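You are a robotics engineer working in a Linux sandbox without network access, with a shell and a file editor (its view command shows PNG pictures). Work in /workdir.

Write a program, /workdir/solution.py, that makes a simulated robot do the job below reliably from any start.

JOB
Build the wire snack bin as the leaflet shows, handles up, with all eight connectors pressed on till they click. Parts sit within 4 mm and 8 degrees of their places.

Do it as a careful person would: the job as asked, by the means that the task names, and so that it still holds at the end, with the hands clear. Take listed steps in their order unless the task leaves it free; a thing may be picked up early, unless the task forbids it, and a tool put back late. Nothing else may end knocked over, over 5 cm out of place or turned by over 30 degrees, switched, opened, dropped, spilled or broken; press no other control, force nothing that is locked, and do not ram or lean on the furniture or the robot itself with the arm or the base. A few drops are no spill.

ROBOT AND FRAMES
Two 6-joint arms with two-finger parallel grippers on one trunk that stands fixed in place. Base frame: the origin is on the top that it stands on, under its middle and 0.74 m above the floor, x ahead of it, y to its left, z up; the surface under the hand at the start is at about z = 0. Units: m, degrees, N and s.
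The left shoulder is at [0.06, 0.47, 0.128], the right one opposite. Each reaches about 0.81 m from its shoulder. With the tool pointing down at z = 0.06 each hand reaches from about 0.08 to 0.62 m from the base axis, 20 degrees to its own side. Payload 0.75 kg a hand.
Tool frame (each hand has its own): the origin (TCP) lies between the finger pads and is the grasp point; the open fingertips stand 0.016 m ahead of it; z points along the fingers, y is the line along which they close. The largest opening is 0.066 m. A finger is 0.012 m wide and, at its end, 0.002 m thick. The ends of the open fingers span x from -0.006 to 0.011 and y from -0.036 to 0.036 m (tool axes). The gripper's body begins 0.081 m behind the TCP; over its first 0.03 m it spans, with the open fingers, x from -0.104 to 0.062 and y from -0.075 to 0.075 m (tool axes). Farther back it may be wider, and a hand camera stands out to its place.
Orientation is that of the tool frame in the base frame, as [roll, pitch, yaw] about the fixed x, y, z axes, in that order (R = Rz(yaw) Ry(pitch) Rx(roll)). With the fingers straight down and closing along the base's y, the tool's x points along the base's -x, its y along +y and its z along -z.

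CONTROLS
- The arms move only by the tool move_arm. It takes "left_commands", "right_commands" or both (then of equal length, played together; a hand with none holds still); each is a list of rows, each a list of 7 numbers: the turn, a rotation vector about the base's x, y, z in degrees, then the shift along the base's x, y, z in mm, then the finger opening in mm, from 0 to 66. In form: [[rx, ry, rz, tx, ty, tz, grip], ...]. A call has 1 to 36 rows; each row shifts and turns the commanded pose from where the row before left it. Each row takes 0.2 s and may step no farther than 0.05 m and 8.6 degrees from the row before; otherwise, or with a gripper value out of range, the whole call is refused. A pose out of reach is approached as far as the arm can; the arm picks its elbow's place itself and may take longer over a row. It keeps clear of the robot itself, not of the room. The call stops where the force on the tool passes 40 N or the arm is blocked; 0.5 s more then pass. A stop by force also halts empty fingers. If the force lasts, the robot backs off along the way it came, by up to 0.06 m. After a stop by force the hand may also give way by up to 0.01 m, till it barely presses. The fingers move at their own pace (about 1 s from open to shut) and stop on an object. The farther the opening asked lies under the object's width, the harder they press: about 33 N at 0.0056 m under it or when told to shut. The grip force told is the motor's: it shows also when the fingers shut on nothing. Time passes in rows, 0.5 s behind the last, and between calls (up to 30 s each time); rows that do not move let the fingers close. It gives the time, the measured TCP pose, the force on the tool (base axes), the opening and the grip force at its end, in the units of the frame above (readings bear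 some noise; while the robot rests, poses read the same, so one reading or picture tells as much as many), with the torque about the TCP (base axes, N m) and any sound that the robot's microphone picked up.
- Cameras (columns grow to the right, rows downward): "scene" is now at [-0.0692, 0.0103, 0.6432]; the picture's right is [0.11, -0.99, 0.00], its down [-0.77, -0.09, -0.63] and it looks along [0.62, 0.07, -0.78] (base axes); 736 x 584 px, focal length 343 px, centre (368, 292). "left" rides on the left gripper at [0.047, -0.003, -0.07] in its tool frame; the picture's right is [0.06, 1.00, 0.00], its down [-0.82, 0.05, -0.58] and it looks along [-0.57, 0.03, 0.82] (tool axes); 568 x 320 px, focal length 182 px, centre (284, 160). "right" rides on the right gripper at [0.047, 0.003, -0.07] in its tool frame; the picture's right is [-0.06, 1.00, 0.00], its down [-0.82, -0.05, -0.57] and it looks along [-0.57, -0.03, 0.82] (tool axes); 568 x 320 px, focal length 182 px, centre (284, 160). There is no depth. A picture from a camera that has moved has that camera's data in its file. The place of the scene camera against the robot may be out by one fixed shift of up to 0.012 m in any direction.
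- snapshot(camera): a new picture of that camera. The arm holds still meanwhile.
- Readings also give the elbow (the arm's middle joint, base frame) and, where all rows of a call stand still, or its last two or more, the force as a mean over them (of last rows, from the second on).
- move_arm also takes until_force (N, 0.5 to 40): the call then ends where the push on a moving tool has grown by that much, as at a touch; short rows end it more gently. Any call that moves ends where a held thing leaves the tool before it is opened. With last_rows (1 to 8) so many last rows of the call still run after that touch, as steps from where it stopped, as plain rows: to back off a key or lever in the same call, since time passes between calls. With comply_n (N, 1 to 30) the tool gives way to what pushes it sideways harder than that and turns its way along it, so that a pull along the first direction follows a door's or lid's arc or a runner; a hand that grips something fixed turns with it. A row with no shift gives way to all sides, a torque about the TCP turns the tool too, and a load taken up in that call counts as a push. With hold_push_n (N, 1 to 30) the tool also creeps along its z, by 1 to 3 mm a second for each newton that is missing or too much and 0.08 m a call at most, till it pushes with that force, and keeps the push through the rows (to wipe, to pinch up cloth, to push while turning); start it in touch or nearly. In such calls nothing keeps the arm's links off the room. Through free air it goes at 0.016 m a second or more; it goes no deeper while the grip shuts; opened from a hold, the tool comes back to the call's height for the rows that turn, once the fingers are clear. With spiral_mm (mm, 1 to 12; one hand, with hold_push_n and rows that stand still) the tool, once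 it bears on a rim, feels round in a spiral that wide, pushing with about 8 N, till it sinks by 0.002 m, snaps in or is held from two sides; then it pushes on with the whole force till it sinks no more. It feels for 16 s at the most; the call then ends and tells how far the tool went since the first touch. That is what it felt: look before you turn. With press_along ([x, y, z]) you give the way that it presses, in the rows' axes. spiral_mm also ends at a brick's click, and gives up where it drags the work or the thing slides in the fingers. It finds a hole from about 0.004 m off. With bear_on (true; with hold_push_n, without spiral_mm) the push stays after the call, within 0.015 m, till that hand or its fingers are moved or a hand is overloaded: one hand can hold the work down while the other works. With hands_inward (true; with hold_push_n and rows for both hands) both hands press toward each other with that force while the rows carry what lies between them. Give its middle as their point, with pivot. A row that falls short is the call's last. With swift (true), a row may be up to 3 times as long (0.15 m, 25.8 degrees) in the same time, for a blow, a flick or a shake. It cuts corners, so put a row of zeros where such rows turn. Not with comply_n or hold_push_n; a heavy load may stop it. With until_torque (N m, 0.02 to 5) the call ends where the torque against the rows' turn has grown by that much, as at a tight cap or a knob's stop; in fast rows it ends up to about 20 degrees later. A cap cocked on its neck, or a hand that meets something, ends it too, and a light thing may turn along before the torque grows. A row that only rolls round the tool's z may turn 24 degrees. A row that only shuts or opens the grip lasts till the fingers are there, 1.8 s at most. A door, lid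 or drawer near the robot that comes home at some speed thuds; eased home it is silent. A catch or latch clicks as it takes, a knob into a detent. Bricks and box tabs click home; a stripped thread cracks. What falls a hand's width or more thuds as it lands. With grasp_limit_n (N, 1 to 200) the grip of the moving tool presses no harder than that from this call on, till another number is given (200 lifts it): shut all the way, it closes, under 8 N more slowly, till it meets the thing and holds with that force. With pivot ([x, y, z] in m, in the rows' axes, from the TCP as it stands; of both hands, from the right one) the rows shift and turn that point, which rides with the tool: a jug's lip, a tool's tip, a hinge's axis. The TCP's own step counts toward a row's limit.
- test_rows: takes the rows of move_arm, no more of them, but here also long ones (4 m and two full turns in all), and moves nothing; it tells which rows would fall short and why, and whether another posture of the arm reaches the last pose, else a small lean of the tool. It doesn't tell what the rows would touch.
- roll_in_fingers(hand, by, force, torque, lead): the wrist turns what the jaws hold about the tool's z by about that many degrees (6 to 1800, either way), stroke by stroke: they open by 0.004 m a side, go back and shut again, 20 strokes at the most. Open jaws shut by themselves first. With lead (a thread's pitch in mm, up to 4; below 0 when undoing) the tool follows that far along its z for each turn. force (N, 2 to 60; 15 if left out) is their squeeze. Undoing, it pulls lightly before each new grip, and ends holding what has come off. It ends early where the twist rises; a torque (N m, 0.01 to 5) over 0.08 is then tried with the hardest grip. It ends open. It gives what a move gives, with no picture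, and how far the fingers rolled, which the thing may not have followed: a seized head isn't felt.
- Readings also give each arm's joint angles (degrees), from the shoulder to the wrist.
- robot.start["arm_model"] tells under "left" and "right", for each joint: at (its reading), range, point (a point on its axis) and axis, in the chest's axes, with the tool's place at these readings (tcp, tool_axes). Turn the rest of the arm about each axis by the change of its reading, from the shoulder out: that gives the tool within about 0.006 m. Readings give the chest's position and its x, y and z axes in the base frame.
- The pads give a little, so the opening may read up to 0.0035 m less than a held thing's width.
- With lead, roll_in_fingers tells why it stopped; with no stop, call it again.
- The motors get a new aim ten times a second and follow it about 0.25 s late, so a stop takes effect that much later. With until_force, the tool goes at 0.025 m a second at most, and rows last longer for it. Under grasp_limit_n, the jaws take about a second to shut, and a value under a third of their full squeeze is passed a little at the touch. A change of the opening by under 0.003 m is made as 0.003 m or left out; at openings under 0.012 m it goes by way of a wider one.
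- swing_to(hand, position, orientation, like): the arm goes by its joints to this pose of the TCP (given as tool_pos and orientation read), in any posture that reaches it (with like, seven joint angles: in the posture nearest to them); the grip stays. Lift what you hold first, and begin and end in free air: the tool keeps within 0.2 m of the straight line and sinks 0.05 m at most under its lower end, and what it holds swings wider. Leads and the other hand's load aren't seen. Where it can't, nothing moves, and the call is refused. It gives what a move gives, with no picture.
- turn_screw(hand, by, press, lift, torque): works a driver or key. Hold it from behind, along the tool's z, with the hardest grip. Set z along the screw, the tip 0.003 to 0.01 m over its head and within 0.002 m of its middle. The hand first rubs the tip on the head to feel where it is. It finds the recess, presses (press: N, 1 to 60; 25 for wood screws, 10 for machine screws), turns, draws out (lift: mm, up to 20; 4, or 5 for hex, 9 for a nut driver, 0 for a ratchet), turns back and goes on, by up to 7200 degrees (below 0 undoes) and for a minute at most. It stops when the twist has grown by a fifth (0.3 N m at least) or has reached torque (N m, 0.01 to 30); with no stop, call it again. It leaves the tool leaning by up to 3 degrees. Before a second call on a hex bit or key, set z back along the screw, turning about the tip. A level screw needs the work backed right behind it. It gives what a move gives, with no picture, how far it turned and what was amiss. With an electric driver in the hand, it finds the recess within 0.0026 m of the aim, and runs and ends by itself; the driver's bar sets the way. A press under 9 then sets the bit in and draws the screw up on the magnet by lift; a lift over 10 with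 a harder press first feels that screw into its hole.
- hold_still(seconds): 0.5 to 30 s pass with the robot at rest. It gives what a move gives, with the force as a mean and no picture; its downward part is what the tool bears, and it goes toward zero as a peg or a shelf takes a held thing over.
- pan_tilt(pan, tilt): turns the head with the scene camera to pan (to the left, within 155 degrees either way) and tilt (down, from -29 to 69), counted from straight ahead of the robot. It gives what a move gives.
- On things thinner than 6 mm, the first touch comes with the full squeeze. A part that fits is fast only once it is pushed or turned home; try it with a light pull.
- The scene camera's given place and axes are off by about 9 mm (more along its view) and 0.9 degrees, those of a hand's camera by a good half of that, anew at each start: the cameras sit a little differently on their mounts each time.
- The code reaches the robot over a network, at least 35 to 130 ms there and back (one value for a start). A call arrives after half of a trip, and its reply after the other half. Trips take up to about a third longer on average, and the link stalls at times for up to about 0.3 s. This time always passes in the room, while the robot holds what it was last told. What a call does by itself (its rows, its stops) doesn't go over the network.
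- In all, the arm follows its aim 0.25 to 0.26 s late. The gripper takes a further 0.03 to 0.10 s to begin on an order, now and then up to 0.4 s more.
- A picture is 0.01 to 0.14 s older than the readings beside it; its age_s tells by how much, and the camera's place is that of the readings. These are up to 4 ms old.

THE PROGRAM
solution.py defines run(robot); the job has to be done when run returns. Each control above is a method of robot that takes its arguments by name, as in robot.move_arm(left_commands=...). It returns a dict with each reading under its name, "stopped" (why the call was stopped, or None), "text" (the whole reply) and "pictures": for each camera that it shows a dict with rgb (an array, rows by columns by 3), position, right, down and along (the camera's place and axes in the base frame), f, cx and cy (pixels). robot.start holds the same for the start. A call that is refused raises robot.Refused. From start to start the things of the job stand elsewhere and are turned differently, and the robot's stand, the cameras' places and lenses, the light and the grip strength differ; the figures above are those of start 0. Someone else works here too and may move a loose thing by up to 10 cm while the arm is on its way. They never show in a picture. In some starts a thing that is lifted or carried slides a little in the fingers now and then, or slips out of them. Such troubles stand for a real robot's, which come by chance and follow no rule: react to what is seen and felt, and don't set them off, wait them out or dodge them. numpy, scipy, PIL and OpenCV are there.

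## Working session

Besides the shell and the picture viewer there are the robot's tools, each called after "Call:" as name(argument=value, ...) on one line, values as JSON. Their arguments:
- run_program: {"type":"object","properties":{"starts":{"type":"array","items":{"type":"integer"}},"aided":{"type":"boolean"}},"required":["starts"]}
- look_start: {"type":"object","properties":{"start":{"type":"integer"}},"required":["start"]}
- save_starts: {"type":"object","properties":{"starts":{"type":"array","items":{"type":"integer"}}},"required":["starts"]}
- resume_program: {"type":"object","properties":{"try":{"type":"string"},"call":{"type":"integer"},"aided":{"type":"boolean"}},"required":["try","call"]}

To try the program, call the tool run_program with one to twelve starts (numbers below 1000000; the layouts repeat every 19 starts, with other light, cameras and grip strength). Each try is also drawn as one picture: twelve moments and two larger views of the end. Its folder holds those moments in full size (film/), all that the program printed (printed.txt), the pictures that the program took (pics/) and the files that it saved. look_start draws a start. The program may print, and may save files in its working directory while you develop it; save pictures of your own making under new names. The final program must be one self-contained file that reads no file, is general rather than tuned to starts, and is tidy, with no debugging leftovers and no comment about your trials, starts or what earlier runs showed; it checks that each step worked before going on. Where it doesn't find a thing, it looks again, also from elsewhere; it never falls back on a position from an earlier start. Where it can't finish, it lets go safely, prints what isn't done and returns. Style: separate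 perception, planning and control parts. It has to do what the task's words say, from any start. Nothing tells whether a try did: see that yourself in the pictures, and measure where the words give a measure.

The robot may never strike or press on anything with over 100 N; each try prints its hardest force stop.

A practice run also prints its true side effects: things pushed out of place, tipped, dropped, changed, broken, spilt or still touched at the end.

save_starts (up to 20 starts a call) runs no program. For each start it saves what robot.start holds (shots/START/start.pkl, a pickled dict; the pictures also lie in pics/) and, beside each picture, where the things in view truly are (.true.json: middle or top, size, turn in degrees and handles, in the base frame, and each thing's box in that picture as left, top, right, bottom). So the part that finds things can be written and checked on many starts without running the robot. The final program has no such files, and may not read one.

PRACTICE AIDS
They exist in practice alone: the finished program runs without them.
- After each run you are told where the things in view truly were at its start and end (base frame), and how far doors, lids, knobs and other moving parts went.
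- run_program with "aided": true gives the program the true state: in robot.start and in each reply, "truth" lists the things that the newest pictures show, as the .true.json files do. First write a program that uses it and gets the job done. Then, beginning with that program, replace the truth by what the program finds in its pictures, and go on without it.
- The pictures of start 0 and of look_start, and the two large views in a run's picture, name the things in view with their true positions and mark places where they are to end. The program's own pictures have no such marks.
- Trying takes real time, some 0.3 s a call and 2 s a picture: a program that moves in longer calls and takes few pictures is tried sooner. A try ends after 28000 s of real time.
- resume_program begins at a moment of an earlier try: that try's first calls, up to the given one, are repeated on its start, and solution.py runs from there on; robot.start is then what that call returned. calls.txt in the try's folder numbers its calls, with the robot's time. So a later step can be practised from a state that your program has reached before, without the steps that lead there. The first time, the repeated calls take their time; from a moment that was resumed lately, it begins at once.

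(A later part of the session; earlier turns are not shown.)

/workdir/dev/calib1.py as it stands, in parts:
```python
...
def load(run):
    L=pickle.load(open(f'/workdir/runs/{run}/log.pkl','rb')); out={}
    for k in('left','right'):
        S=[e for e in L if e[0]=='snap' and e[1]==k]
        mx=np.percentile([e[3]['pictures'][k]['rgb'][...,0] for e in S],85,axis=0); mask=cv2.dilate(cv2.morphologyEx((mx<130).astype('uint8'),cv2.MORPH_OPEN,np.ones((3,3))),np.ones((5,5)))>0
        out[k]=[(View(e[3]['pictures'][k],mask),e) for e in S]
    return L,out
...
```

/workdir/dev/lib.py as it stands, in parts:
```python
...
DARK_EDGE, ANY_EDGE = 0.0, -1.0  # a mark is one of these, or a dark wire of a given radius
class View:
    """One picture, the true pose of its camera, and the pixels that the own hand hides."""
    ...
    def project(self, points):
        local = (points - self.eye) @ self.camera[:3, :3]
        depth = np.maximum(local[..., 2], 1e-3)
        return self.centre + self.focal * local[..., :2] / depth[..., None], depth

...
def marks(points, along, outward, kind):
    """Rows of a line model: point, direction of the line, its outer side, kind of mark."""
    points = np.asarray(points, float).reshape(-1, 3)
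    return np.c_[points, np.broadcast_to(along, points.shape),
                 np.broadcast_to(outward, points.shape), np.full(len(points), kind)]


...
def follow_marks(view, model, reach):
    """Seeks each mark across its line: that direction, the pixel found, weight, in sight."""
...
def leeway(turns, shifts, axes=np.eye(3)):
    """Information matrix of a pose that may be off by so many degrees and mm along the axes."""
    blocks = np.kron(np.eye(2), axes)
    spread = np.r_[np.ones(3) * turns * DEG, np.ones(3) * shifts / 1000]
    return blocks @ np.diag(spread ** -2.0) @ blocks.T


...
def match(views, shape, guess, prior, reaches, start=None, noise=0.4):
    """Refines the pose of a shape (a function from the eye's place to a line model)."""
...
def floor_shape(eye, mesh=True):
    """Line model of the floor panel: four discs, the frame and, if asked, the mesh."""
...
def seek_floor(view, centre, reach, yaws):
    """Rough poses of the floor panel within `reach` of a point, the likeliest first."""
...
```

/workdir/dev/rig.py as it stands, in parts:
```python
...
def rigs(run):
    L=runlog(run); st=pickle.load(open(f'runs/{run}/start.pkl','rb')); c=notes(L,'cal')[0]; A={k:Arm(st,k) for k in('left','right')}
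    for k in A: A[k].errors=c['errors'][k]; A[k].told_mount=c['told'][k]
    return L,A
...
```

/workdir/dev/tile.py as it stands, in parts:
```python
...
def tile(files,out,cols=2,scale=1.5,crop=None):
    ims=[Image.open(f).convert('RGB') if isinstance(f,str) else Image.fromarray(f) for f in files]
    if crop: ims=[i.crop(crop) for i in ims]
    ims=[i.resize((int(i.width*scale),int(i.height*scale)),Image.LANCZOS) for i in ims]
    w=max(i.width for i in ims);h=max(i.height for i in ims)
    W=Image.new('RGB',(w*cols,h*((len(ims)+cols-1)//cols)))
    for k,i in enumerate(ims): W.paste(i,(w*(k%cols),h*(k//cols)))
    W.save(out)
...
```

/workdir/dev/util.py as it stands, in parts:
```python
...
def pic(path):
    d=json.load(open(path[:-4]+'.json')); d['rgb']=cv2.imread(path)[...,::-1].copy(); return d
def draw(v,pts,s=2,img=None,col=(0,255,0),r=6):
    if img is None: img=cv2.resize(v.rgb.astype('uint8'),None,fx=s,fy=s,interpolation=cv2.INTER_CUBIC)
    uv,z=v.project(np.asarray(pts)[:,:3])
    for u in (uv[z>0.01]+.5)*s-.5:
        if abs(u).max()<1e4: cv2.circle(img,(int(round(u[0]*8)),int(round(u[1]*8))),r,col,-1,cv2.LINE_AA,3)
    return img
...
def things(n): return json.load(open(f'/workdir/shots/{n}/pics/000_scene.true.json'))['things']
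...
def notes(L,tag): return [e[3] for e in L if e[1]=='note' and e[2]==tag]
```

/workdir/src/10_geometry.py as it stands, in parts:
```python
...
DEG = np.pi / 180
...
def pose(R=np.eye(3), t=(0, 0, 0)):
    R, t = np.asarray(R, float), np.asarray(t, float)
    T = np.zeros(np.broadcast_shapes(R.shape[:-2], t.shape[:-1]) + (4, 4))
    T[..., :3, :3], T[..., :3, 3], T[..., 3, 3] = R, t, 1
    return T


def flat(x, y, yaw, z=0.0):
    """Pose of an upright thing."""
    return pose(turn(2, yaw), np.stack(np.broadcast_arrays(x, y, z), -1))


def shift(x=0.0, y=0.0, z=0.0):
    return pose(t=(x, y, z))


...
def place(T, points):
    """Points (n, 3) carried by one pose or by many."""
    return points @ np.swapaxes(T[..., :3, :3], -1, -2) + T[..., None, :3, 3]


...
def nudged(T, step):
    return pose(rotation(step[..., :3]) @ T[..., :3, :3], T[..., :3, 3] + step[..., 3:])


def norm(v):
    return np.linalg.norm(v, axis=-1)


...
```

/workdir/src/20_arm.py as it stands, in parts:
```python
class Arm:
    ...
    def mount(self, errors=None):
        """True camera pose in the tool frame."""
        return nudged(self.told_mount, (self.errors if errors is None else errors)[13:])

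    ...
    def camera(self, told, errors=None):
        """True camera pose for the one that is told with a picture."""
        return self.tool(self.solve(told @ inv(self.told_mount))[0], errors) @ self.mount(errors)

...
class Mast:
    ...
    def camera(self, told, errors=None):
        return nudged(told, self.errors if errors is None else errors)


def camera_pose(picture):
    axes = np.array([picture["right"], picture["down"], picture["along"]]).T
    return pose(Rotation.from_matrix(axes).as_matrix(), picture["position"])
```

View /tmp/b.png

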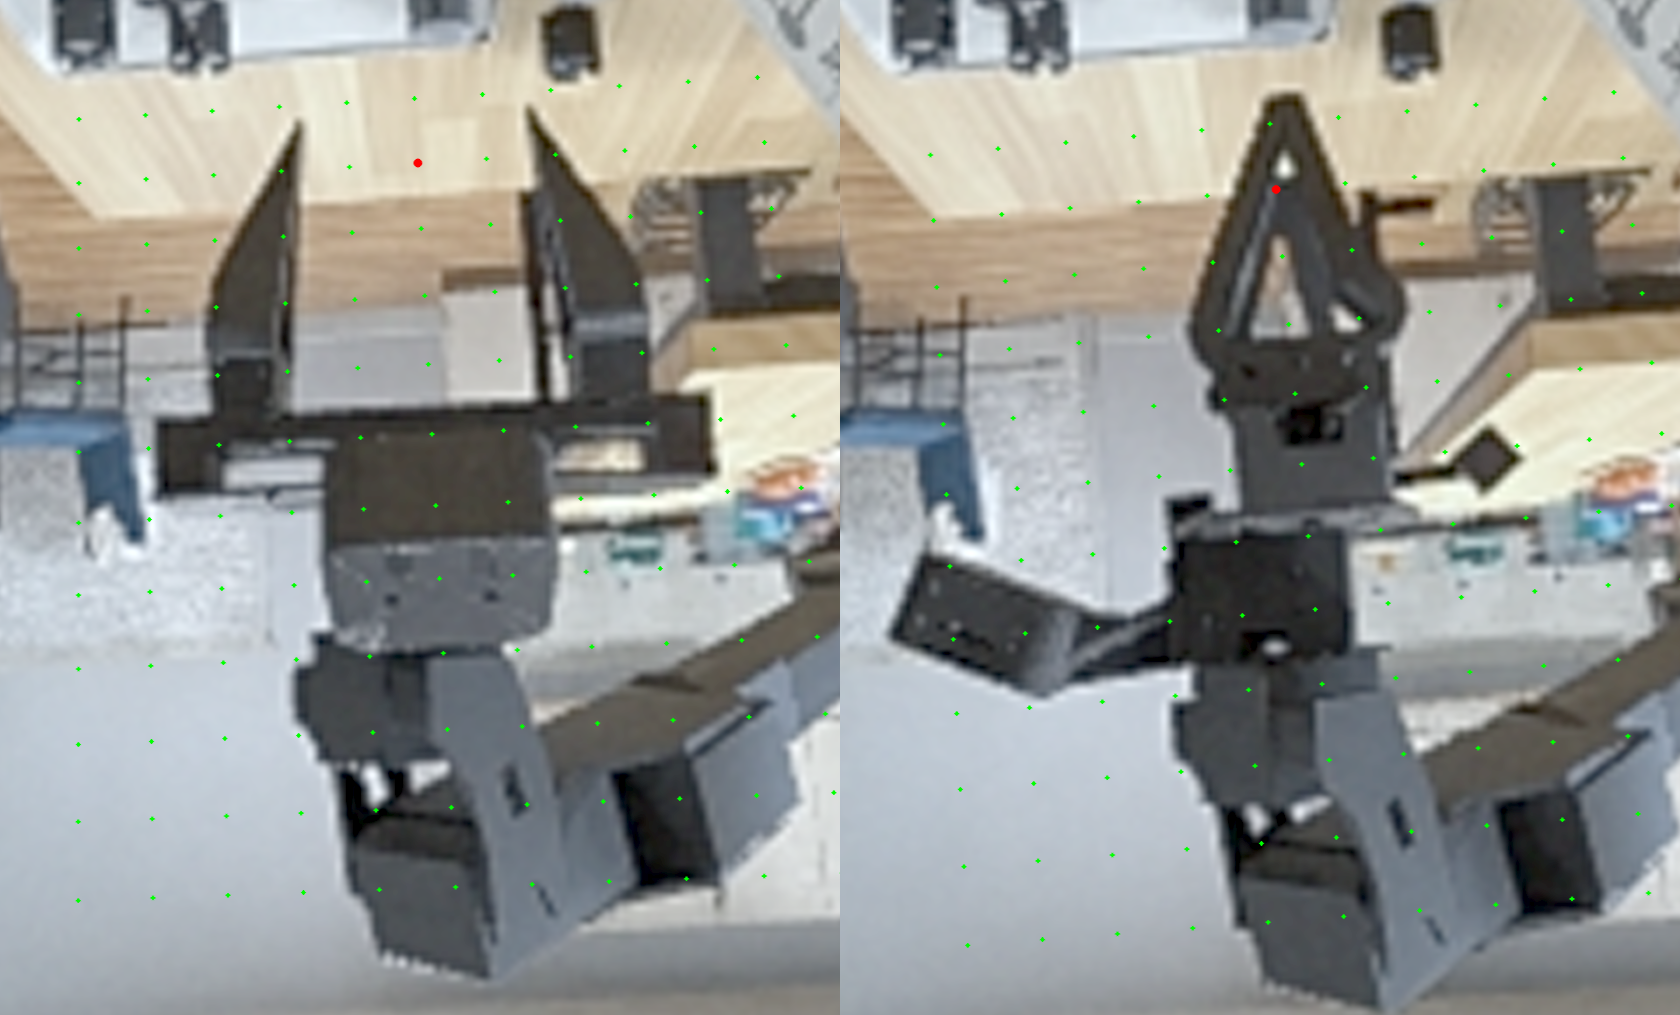

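```bash
cd /workdir; cat > /tmp/t.py <<'E'
import sys; sys.path.insert(0,'/workdir/dev')
from rig import *
V=[]; M0=[]
for n in (8,1,3):
    L,A=rigs(f'007_start{n}')
    for k in A:
        M0.append(A[k].mount())
        for s in notes(L,'snap'):
            if s['what']=='finger' and s['k']==k and s['width']>.015: V.append((len(M0)-1,View(pic(s['file']),M0[-1]),s['width']))
def shape(x,w):
    A,B,C,D=np.array([[x[0],x[5],16],[x[1],x[6],-40],[x[2],x[7],16],[x[3],x[4],-12]])/1000; out=[]
    for s in(1,-1):
        f=lambda p:(p+[0,w/2,0])*[1,s,1]
        for a,b,o in((A,B,(-1,-s,0)),(C,D,(1,s,0))):
            t=np.linspace(.05,.95,14)[:,None]; out.append(marks(f(a+(b-a)*t),(f(b)-f(a))/norm(b-a),o,DARK_EDGE))
    return np.vstack(out)
x=np.r_[-4,-21,8,20,16,0,0,2.,np.zeros(36)]
for reach in(16,10,6,3,2):
    D=[]
    for i,v,w in V:
        v.camera=nudged(M0[i],x[8+6*i:14+6*i]*np.r_[[DEG]*3,[.001]*3]); D.append(follow_marks(v,shape(x,w),reach))
    def res(x):
        o=[]
        for (i,v,w),(n,f,wt,_) in zip(V,D):
            v.camera=nudged(M0[i],x[8+6*i:14+6*i]*np.r_[[DEG]*3,[.001]*3]); o.append(((f-v.project(shape(x,w)[:,:3])[0])*n).sum(1)*wt)
        return np.r_[np.concatenate(o),(x[8:].reshape(6,6)/[.3,.3,.7,.4,.4,.4]).ravel()]
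    r=least_squares(res,x,loss='soft_l1',f_scale=.5,max_nfev=10); x=r.x; print(reach,x[:8],np.median(abs(r.fun)),np.percentile(abs(r.fun),90))
print(x[8:].reshape(6,6))
ims=[]
for i,v,w in V[::4][:6]:
    im=draw(v,shape(x,w),1,r=10)
    for s in(1,-1):
        P=np.array([[-5,0,16],[8,0,16],[8,2,16],[-23,0,-46],[26,0,-28],[25,22,-24],[35,0,-42],[35,28,-42],[-22,28,-46],[30,0,-55],[30,28,-55]])/1000
        uv=v.project((P+[0,w/2,0])*[1,s,1])[0]; cv2.polylines(im,[cv2.convexHull(uv.astype(np.int32))],True,(255,0,0),1)
    ims.append(im)
tile(ims,'/tmp/a.png',3,1)
E
python /tmp/t.py
```

```text
16 [ -2.8  -20.65   8.87  13.41  15.72   0.65   4.94   2.02] 0.1612529474171417 0.8772572683001061
10 [ -1.58 -21.75   8.27  13.92  13.57   0.03   5.61   1.34] 0.08462524016317169 0.2769467247946274
6 [ -1.35 -21.76   8.14  13.85  13.69  -0.05   5.62   1.62] 0.06782120098340969 0.1849683022955263
3 [ -1.35 -21.79   8.14  13.84  13.73  -0.05   5.63   1.63] 0.06369771262233781 0.17692615189671504
2 [ -1.34 -21.79   8.16  13.82  13.79  -0.05   5.64   1.61] 0.06254694227263388 0.17290756595970025
[[-0.01  0.01 -0.49 -0.76 -0.6   0.03]
 [ 0.22  0.08  0.13 -0.47 -0.14  0.13]
 [ 0.86 -0.99 -0.87 11.77 -7.76 -7.66]
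 [ 0.17  0.03  0.02 -0.72 -0.32  0.06]
 [-0.12  0.05 -0.7   0.35 -1.25  1.07]
 [ 0.18  0.01  0.45  0.98  0.79 -0.93]]
```

View /tmp/a.png

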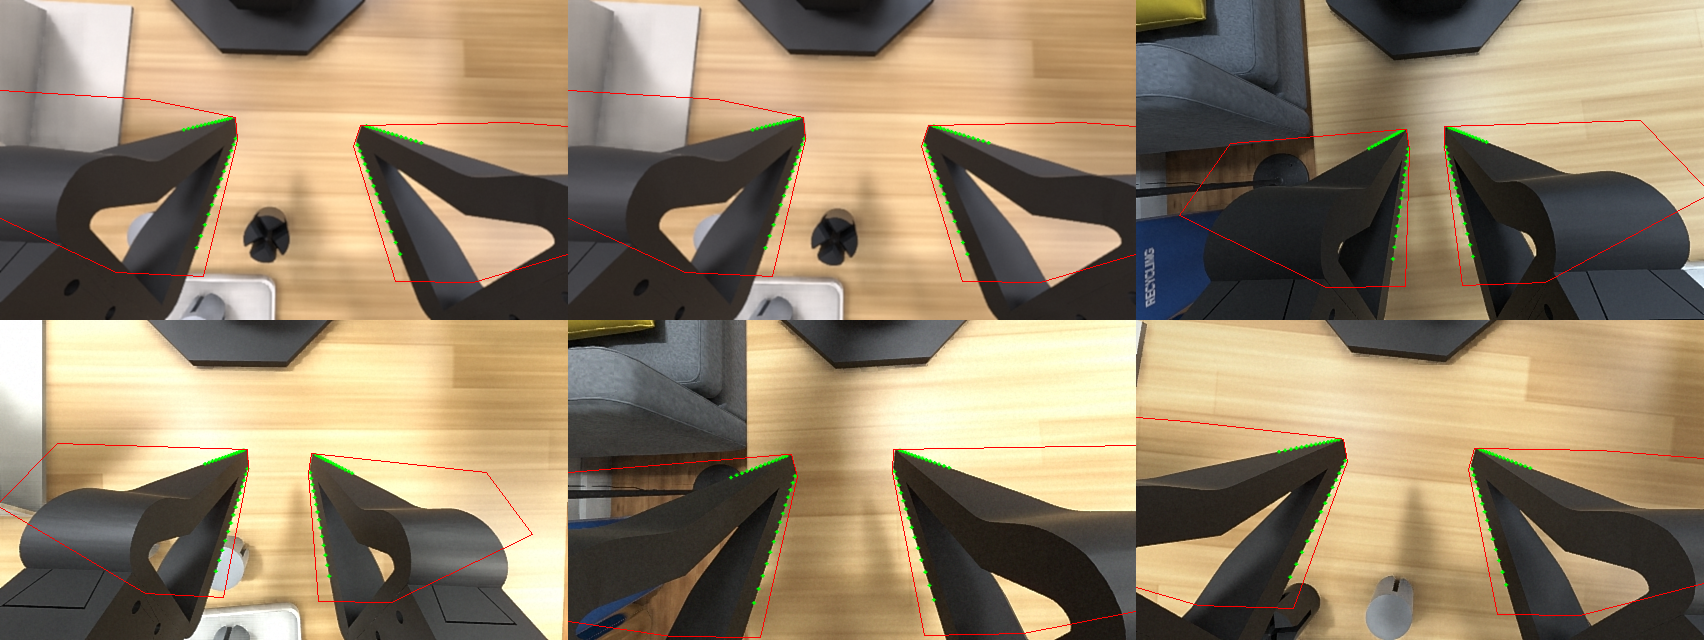

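```bash
cd /workdir; grep -E "^(left|right) (pred|no|\[)" runs/007_start1/printed.txt | cut -c1-150;  grep -E "^(left|right) (pred|no|\[)" runs/007_start8/printed.txt | cut -c1-150; python - <<'E'
import sys; sys.path.insert(0,'/workdir/dev')
from rig import *
L,A=rigs('007_start1'); tile([s['file'] for s in notes(L,'snap') if s['k']=='left'][5:11],'/tmp/a.png',3,1)
E
```

```text
right pred err [ 1.64 -0.26 -0.06 12.24 19.28 16.13] False cost 3 track [ 0.25  2.69 -1.86 -0.27  1.62 -0.73]
right pred err [ 0.25 -0.24  0.83 -6.54  2.29  1.11] False cost 6 track [-0.29 -0.14  0.76 -0.44 -1.84 -0.16]
right pred err [-0.01  0.04 -0.    0.06 -0.1  -0.18] False cost 6 track [ 0.29 -0.4  -0.11  0.4   0.85  0.23]
right pred err [ 0.2  -0.14  0.13  0.12  1.71 -2.12] False cost 11 track [ 0.71 -1.27  1.32  0.3  -0.67 -0.54]
right pred err [-0.02  0.03 -0.03  0.03  0.17  0.2 ] False cost 11 track [-0.77  2.04 -2.45 -0.2   2.26  0.64]
right pred err [-0.06  0.11  0.04 -0.59 -0.02  0.46] False cost 15 track [-0.2   0.47 -1.33  0.34  0.81 -1.2 ]
right pred err [ 0.03 -0.01  0.02  0.24  0.32 -0.37] False cost 16 track [ 0.02 -1.67  3.06 -0.2  -3.12  0.3 ]
right pred err [ 0.22 -0.03 -0.02 -0.07  1.32 -0.32] False cost 19 track [ 0.64  0.9  -0.86 -0.52  2.11  0.52]
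right [-0.22  0.37 -0.77 -0.52  1.9  -0.36  0.    0.01 -0.07 -0.06 -1.2  -1.41 -3.61  0.27  0.17 -0.12  0.34  4.39  5.63]
left pred err [  1.27   3.13   3.79   1.12  23.61 -17.73] False cost 25 track [-0.23  0.56  0.83  0.44 -0.4   0.52]
left pred err [ -0.6    4.58  -4.22   0.9  -45.14   0.56] True cost 39 track [ 0.13  0.93 -0.93 -0.52  1.15 -0.48]
left pred err [ 0.68 -3.77  4.62 -3.81 41.37 12.  ] True cost 159 track [ 0.27 -1.23  0.58  0.21 -0.29  0.25]
left pred err [-0.23 -0.75  0.37 -4.03  0.92  5.69] True cost 309 track [-0.29  0.4   0.46 -0.29 -1.11  0.33]
left pred err [-0.26 -0.69  0.07  0.38  2.39 -6.08] True cost 382 track [ 0.06 -0.66 -0.51  0.13  0.87 -0.09]
left pred err [ -0.17  -0.12  -1.   -11.49  -1.35   1.92] True cost 385 track [-0.4   0.69  0.2   0.72 -0.6  -0.27]
left pred err [-0.97 -2.4   0.35  8.58 -4.03  4.35] True cost 823 track [ 0.41  0.43 -0.27 -0.71  0.45  0.02]
left pred err [-0.28 -0.07  0.8   4.01  0.03  0.02] False cost 883 track [ 0.1  -1.02 -0.02  0.04  0.5   0.28]
left [-1.29  0.53 -1.19  1.92 -2.4   2.87 -0.3  -0.09 -1.83 -0.16 -9.45 -3.91 -3.76 -0.56  1.18  0.2  -5.96  9.67  2.16]
right pred err [-1.16 -3.86 -0.54  0.81 -5.41 -0.04] False cost 7 track [-0.17  1.33 -1.    0.25  0.98 -0.04]
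right pred err [ 0.03  0.3   0.08  1.05  0.19 -0.99] False cost 8 track [ 0.09 -0.74  1.59 -0.45 -1.16 -0.62]
right pred err [-0.16  0.06  0.19 -1.6   0.88 -0.34] False cost 19 track [ 0.04 -0.15 -0.    0.11  0.02  0.32]
right pred err [-0.01  0.08 -0.09 -1.28 -1.56 -1.49] False cost 25 track [ 0.2   0.11  0.4  -0.66 -0.04  0.38]
right pred err [-0.05  0.08  0.07  0.11 -0.38 -0.16] False cost 26 track [-0.29 -0.69 -1.69  0.88  1.22 -0.54]
right pred err [ 0.05 -0.08 -0.04  0.67  0.02  0.54] False cost 28 track [-0.25  0.73  0.54  0.57 -0.72 -0.62]
right pred err [ 0.07  0.09 -0.13  0.07  0.23 -0.03] False cost 31 track [ 0.02 -0.15  1.13 -0.2  -0.51  0.55]
right pred err [-0.01 -0.02  0.02  0.    0.18  0.14] False cost 32 track [ 0.31 -0.21  0.01 -0.47 -0.14 -0.02]
right [-0.47 -0.28  0.39  2.71  1.96  0.59  0.02 -0.01  0.17  0.34  3.96 -0.13 -0.54 -0.06 -0.34  0.13  3.21 -3.42 -2.64]
left pred err [ 0.31 -1.08  1.98 24.13 -2.26 -2.7 ] False cost 34 track [-0.04  1.08  1.17 -0.12  0.77  0.29]
left pred err [ 0.36 -0.08  0.25  2.75  0.49 -0.01] False cost 37 track [ 0.25  0.86 -1.32 -0.5   0.45 -0.23]
left pred err [ 0.04  0.16 -0.05 -0.82  1.68  0.89] False cost 40 track [-0.14 -0.92  0.85 -0.06 -0.62  0.52]
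left pred err [-0.18 -0.19  0.09  0.44 -0.62 -0.36] False cost 42 track [-0.19 -0.6   0.73  0.16 -0.8  -0.14]
left pred err [ 0.06  0.    0.02  0.72 -0.34  1.8 ] False cost 45 track [-0.12  1.32 -1.26  0.02  1.21 -0.38]
left pred err [-0.17 -0.42 -0.02 -0.56 -0.21 -0.07] False cost 48 track [-0.81 -1.01  1.95  1.34 -1.94 -1.16]
left pred err [-0.07  0.03  0.03 -0.28  0.88  0.57] False cost 54 track [ 1.06 -0.41 -0.59 -2.36  0.81  2.59]
left pred err [-0.06 -0.07 -0.01 -0.2  -0.06 -0.21] False cost 56 track [-0.34  0.02  0.96  1.36 -0.97 -1.94]
left [ 0.32 -0.13  0.01 -0.5   2.19  1.52 -0.01 -0.05 -0.    0.24 -0.5   1.4  -0.63 -0.05  0.01  0.3  -0.82 -7.24 -3.02]
```

View /tmp/a.png

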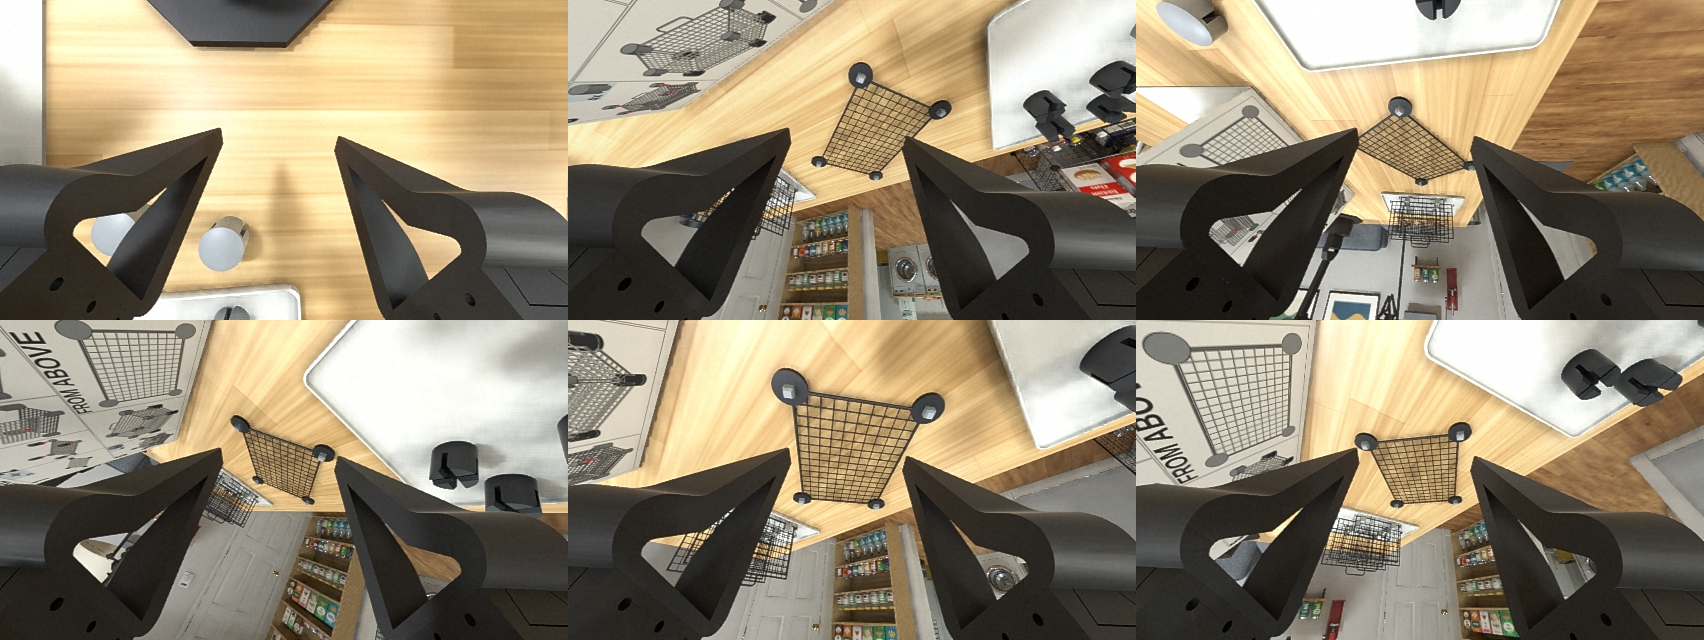

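```bash
cd /workdir; python - <<'E'
import sys; sys.path.insert(0,'/workdir/dev')
from rig import *
def crop(f,x,y,r=50,g=.55):
    im=cv2.imread(f)[...,::-1]; im=cv2.copyMakeBorder(im,r,r,r,r,cv2.BORDER_CONSTANT)[y:y+2*r,x:x+2*r]; return np.clip((cv2.resize(im,(420,420),interpolation=cv2.INTER_CUBIC)/255.)**g*255,0,255).astype('uint8')
P='runs/002_start0/pics/'; L,A=rigs('007_start1'); S=[s['file'] for s in notes(L,'snap') if s['k']=='left']
ims=[crop(P+'024_left.png',290,72),crop(P+'026_left.png',285,128),crop(P+'029_left.png',285,142),crop(P+'024_left.png',340,172,40),
 crop(S[8],455,145,40),crop(S[8],515,175,45),crop(S[10],452,55,40),crop(S[10],515,62,45),
 crop(P+'024_left.png',405,92,55,1),crop(P+'022_left.png',322,225,40,1),crop(S[7],58,25,45,1),crop(S[5],225,242,40,1)]
tile(ims,'/tmp/a.png',4,1)
E
```

```text
(no output)
```

View /tmp/a.png

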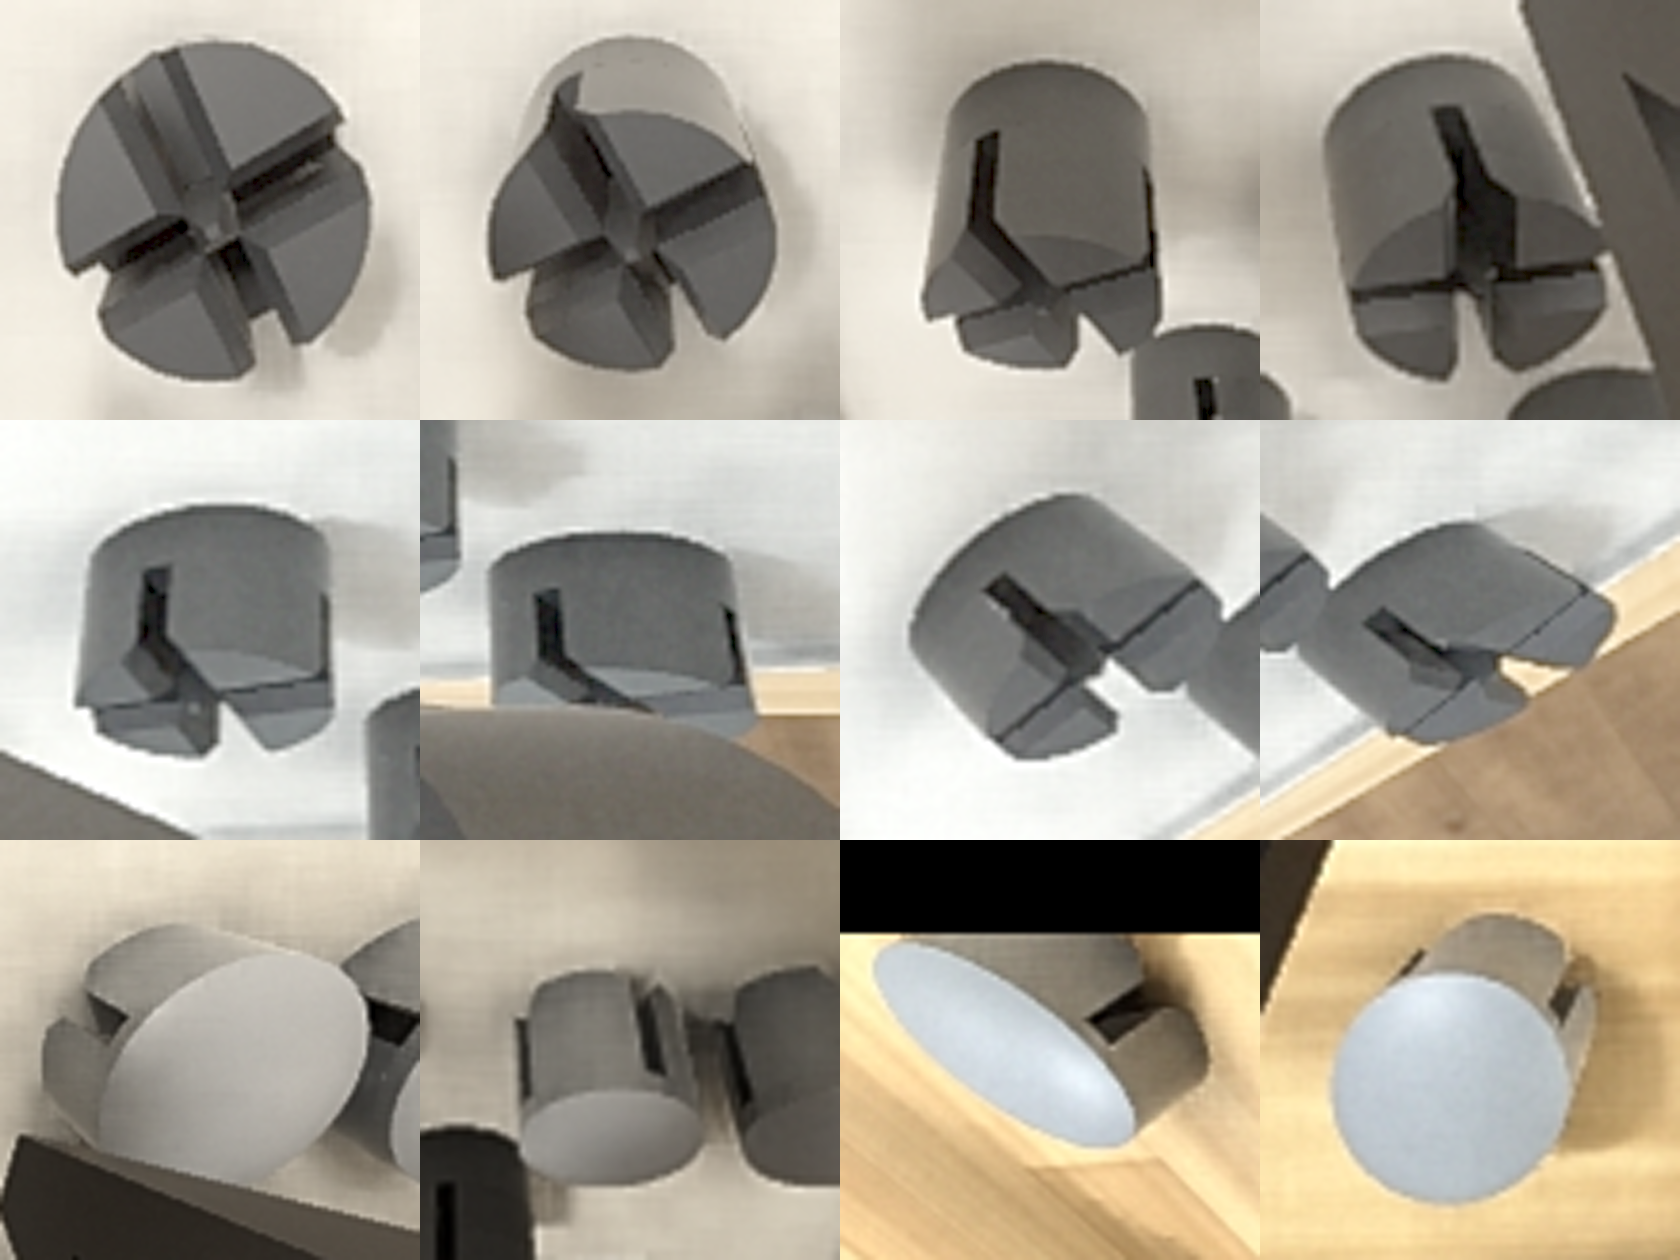

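```bash
cd /workdir; python - <<'E'
import sys; sys.path.insert(0,'/workdir/dev')
from rig import *
ims=[]
for n in (4,10,7,15):
    p=pickle.load(open(f'shots/{n}/start.pkl','rb'))['pictures']['scene']; v=View(p,camera_pose(p))
    tr=[t for t in things(n) if 'floor' in t['name']][0]; T=flat(*tr['centre'][:2],tr['yaw']*DEG)
    G=seek_floor(v,(.52,.07),.24,np.arange(0,180,4)*DEG); m=match([v],lambda e:floor_shape(e,False),G[0],leeway(.3,10),(4,3,2,2))
    v.camera=shift(*(T[:3,3]-m.pose[:3,3]))@v.camera; im=None
    for t in things(n):
        if 'leaf' in t['name'] or 'tray' in t['name']:
            B=flat(*t['centre'][:2],t['yaw']*DEG); a,b,h=t['size']; C=np.array([[a,b,0],[-a,b,0],[-a,-b,0],[a,-b,0]])/2
            for z in ((0,h) if 'leaf' in t['name'] else (.011,)):
                im=draw(v,place(B,np.vstack([np.linspace(C[i],C[(i+1)%4],12) for i in range(4)])+[0,0,z]),1.2,im,(255,0,0) if z else (0,160,255),10)
    ims.append(im[150:])
tile(ims,'/tmp/a.png',2,1)
L,A=rigs('007_start8'); t=[t for t in things(8) if 'leaf' in t['name']][0]; B=flat(*t['centre'][:2],t['yaw']*DEG); ims=[]
for s in [s for s in notes(L,'snap') if s['what'] in('hand','finger')][5:13:7]:
    p=pic(s['file']); v=View(p,A[s['k']].camera(camera_pose(p))); C=np.array([[.21,-.0965,0],[-.21,-.0965,0],[-.21,.0965,.265],[.21,.0965,.265]])
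    ims.append(draw(v,place(B,np.vstack([np.linspace(C[i],C[(i+1)%4],30) for i in range(4)])),1.5,None,(255,0,0),12))
tile(ims,'/tmp/b.png',2,1)
E
```

```text
(no output)
```

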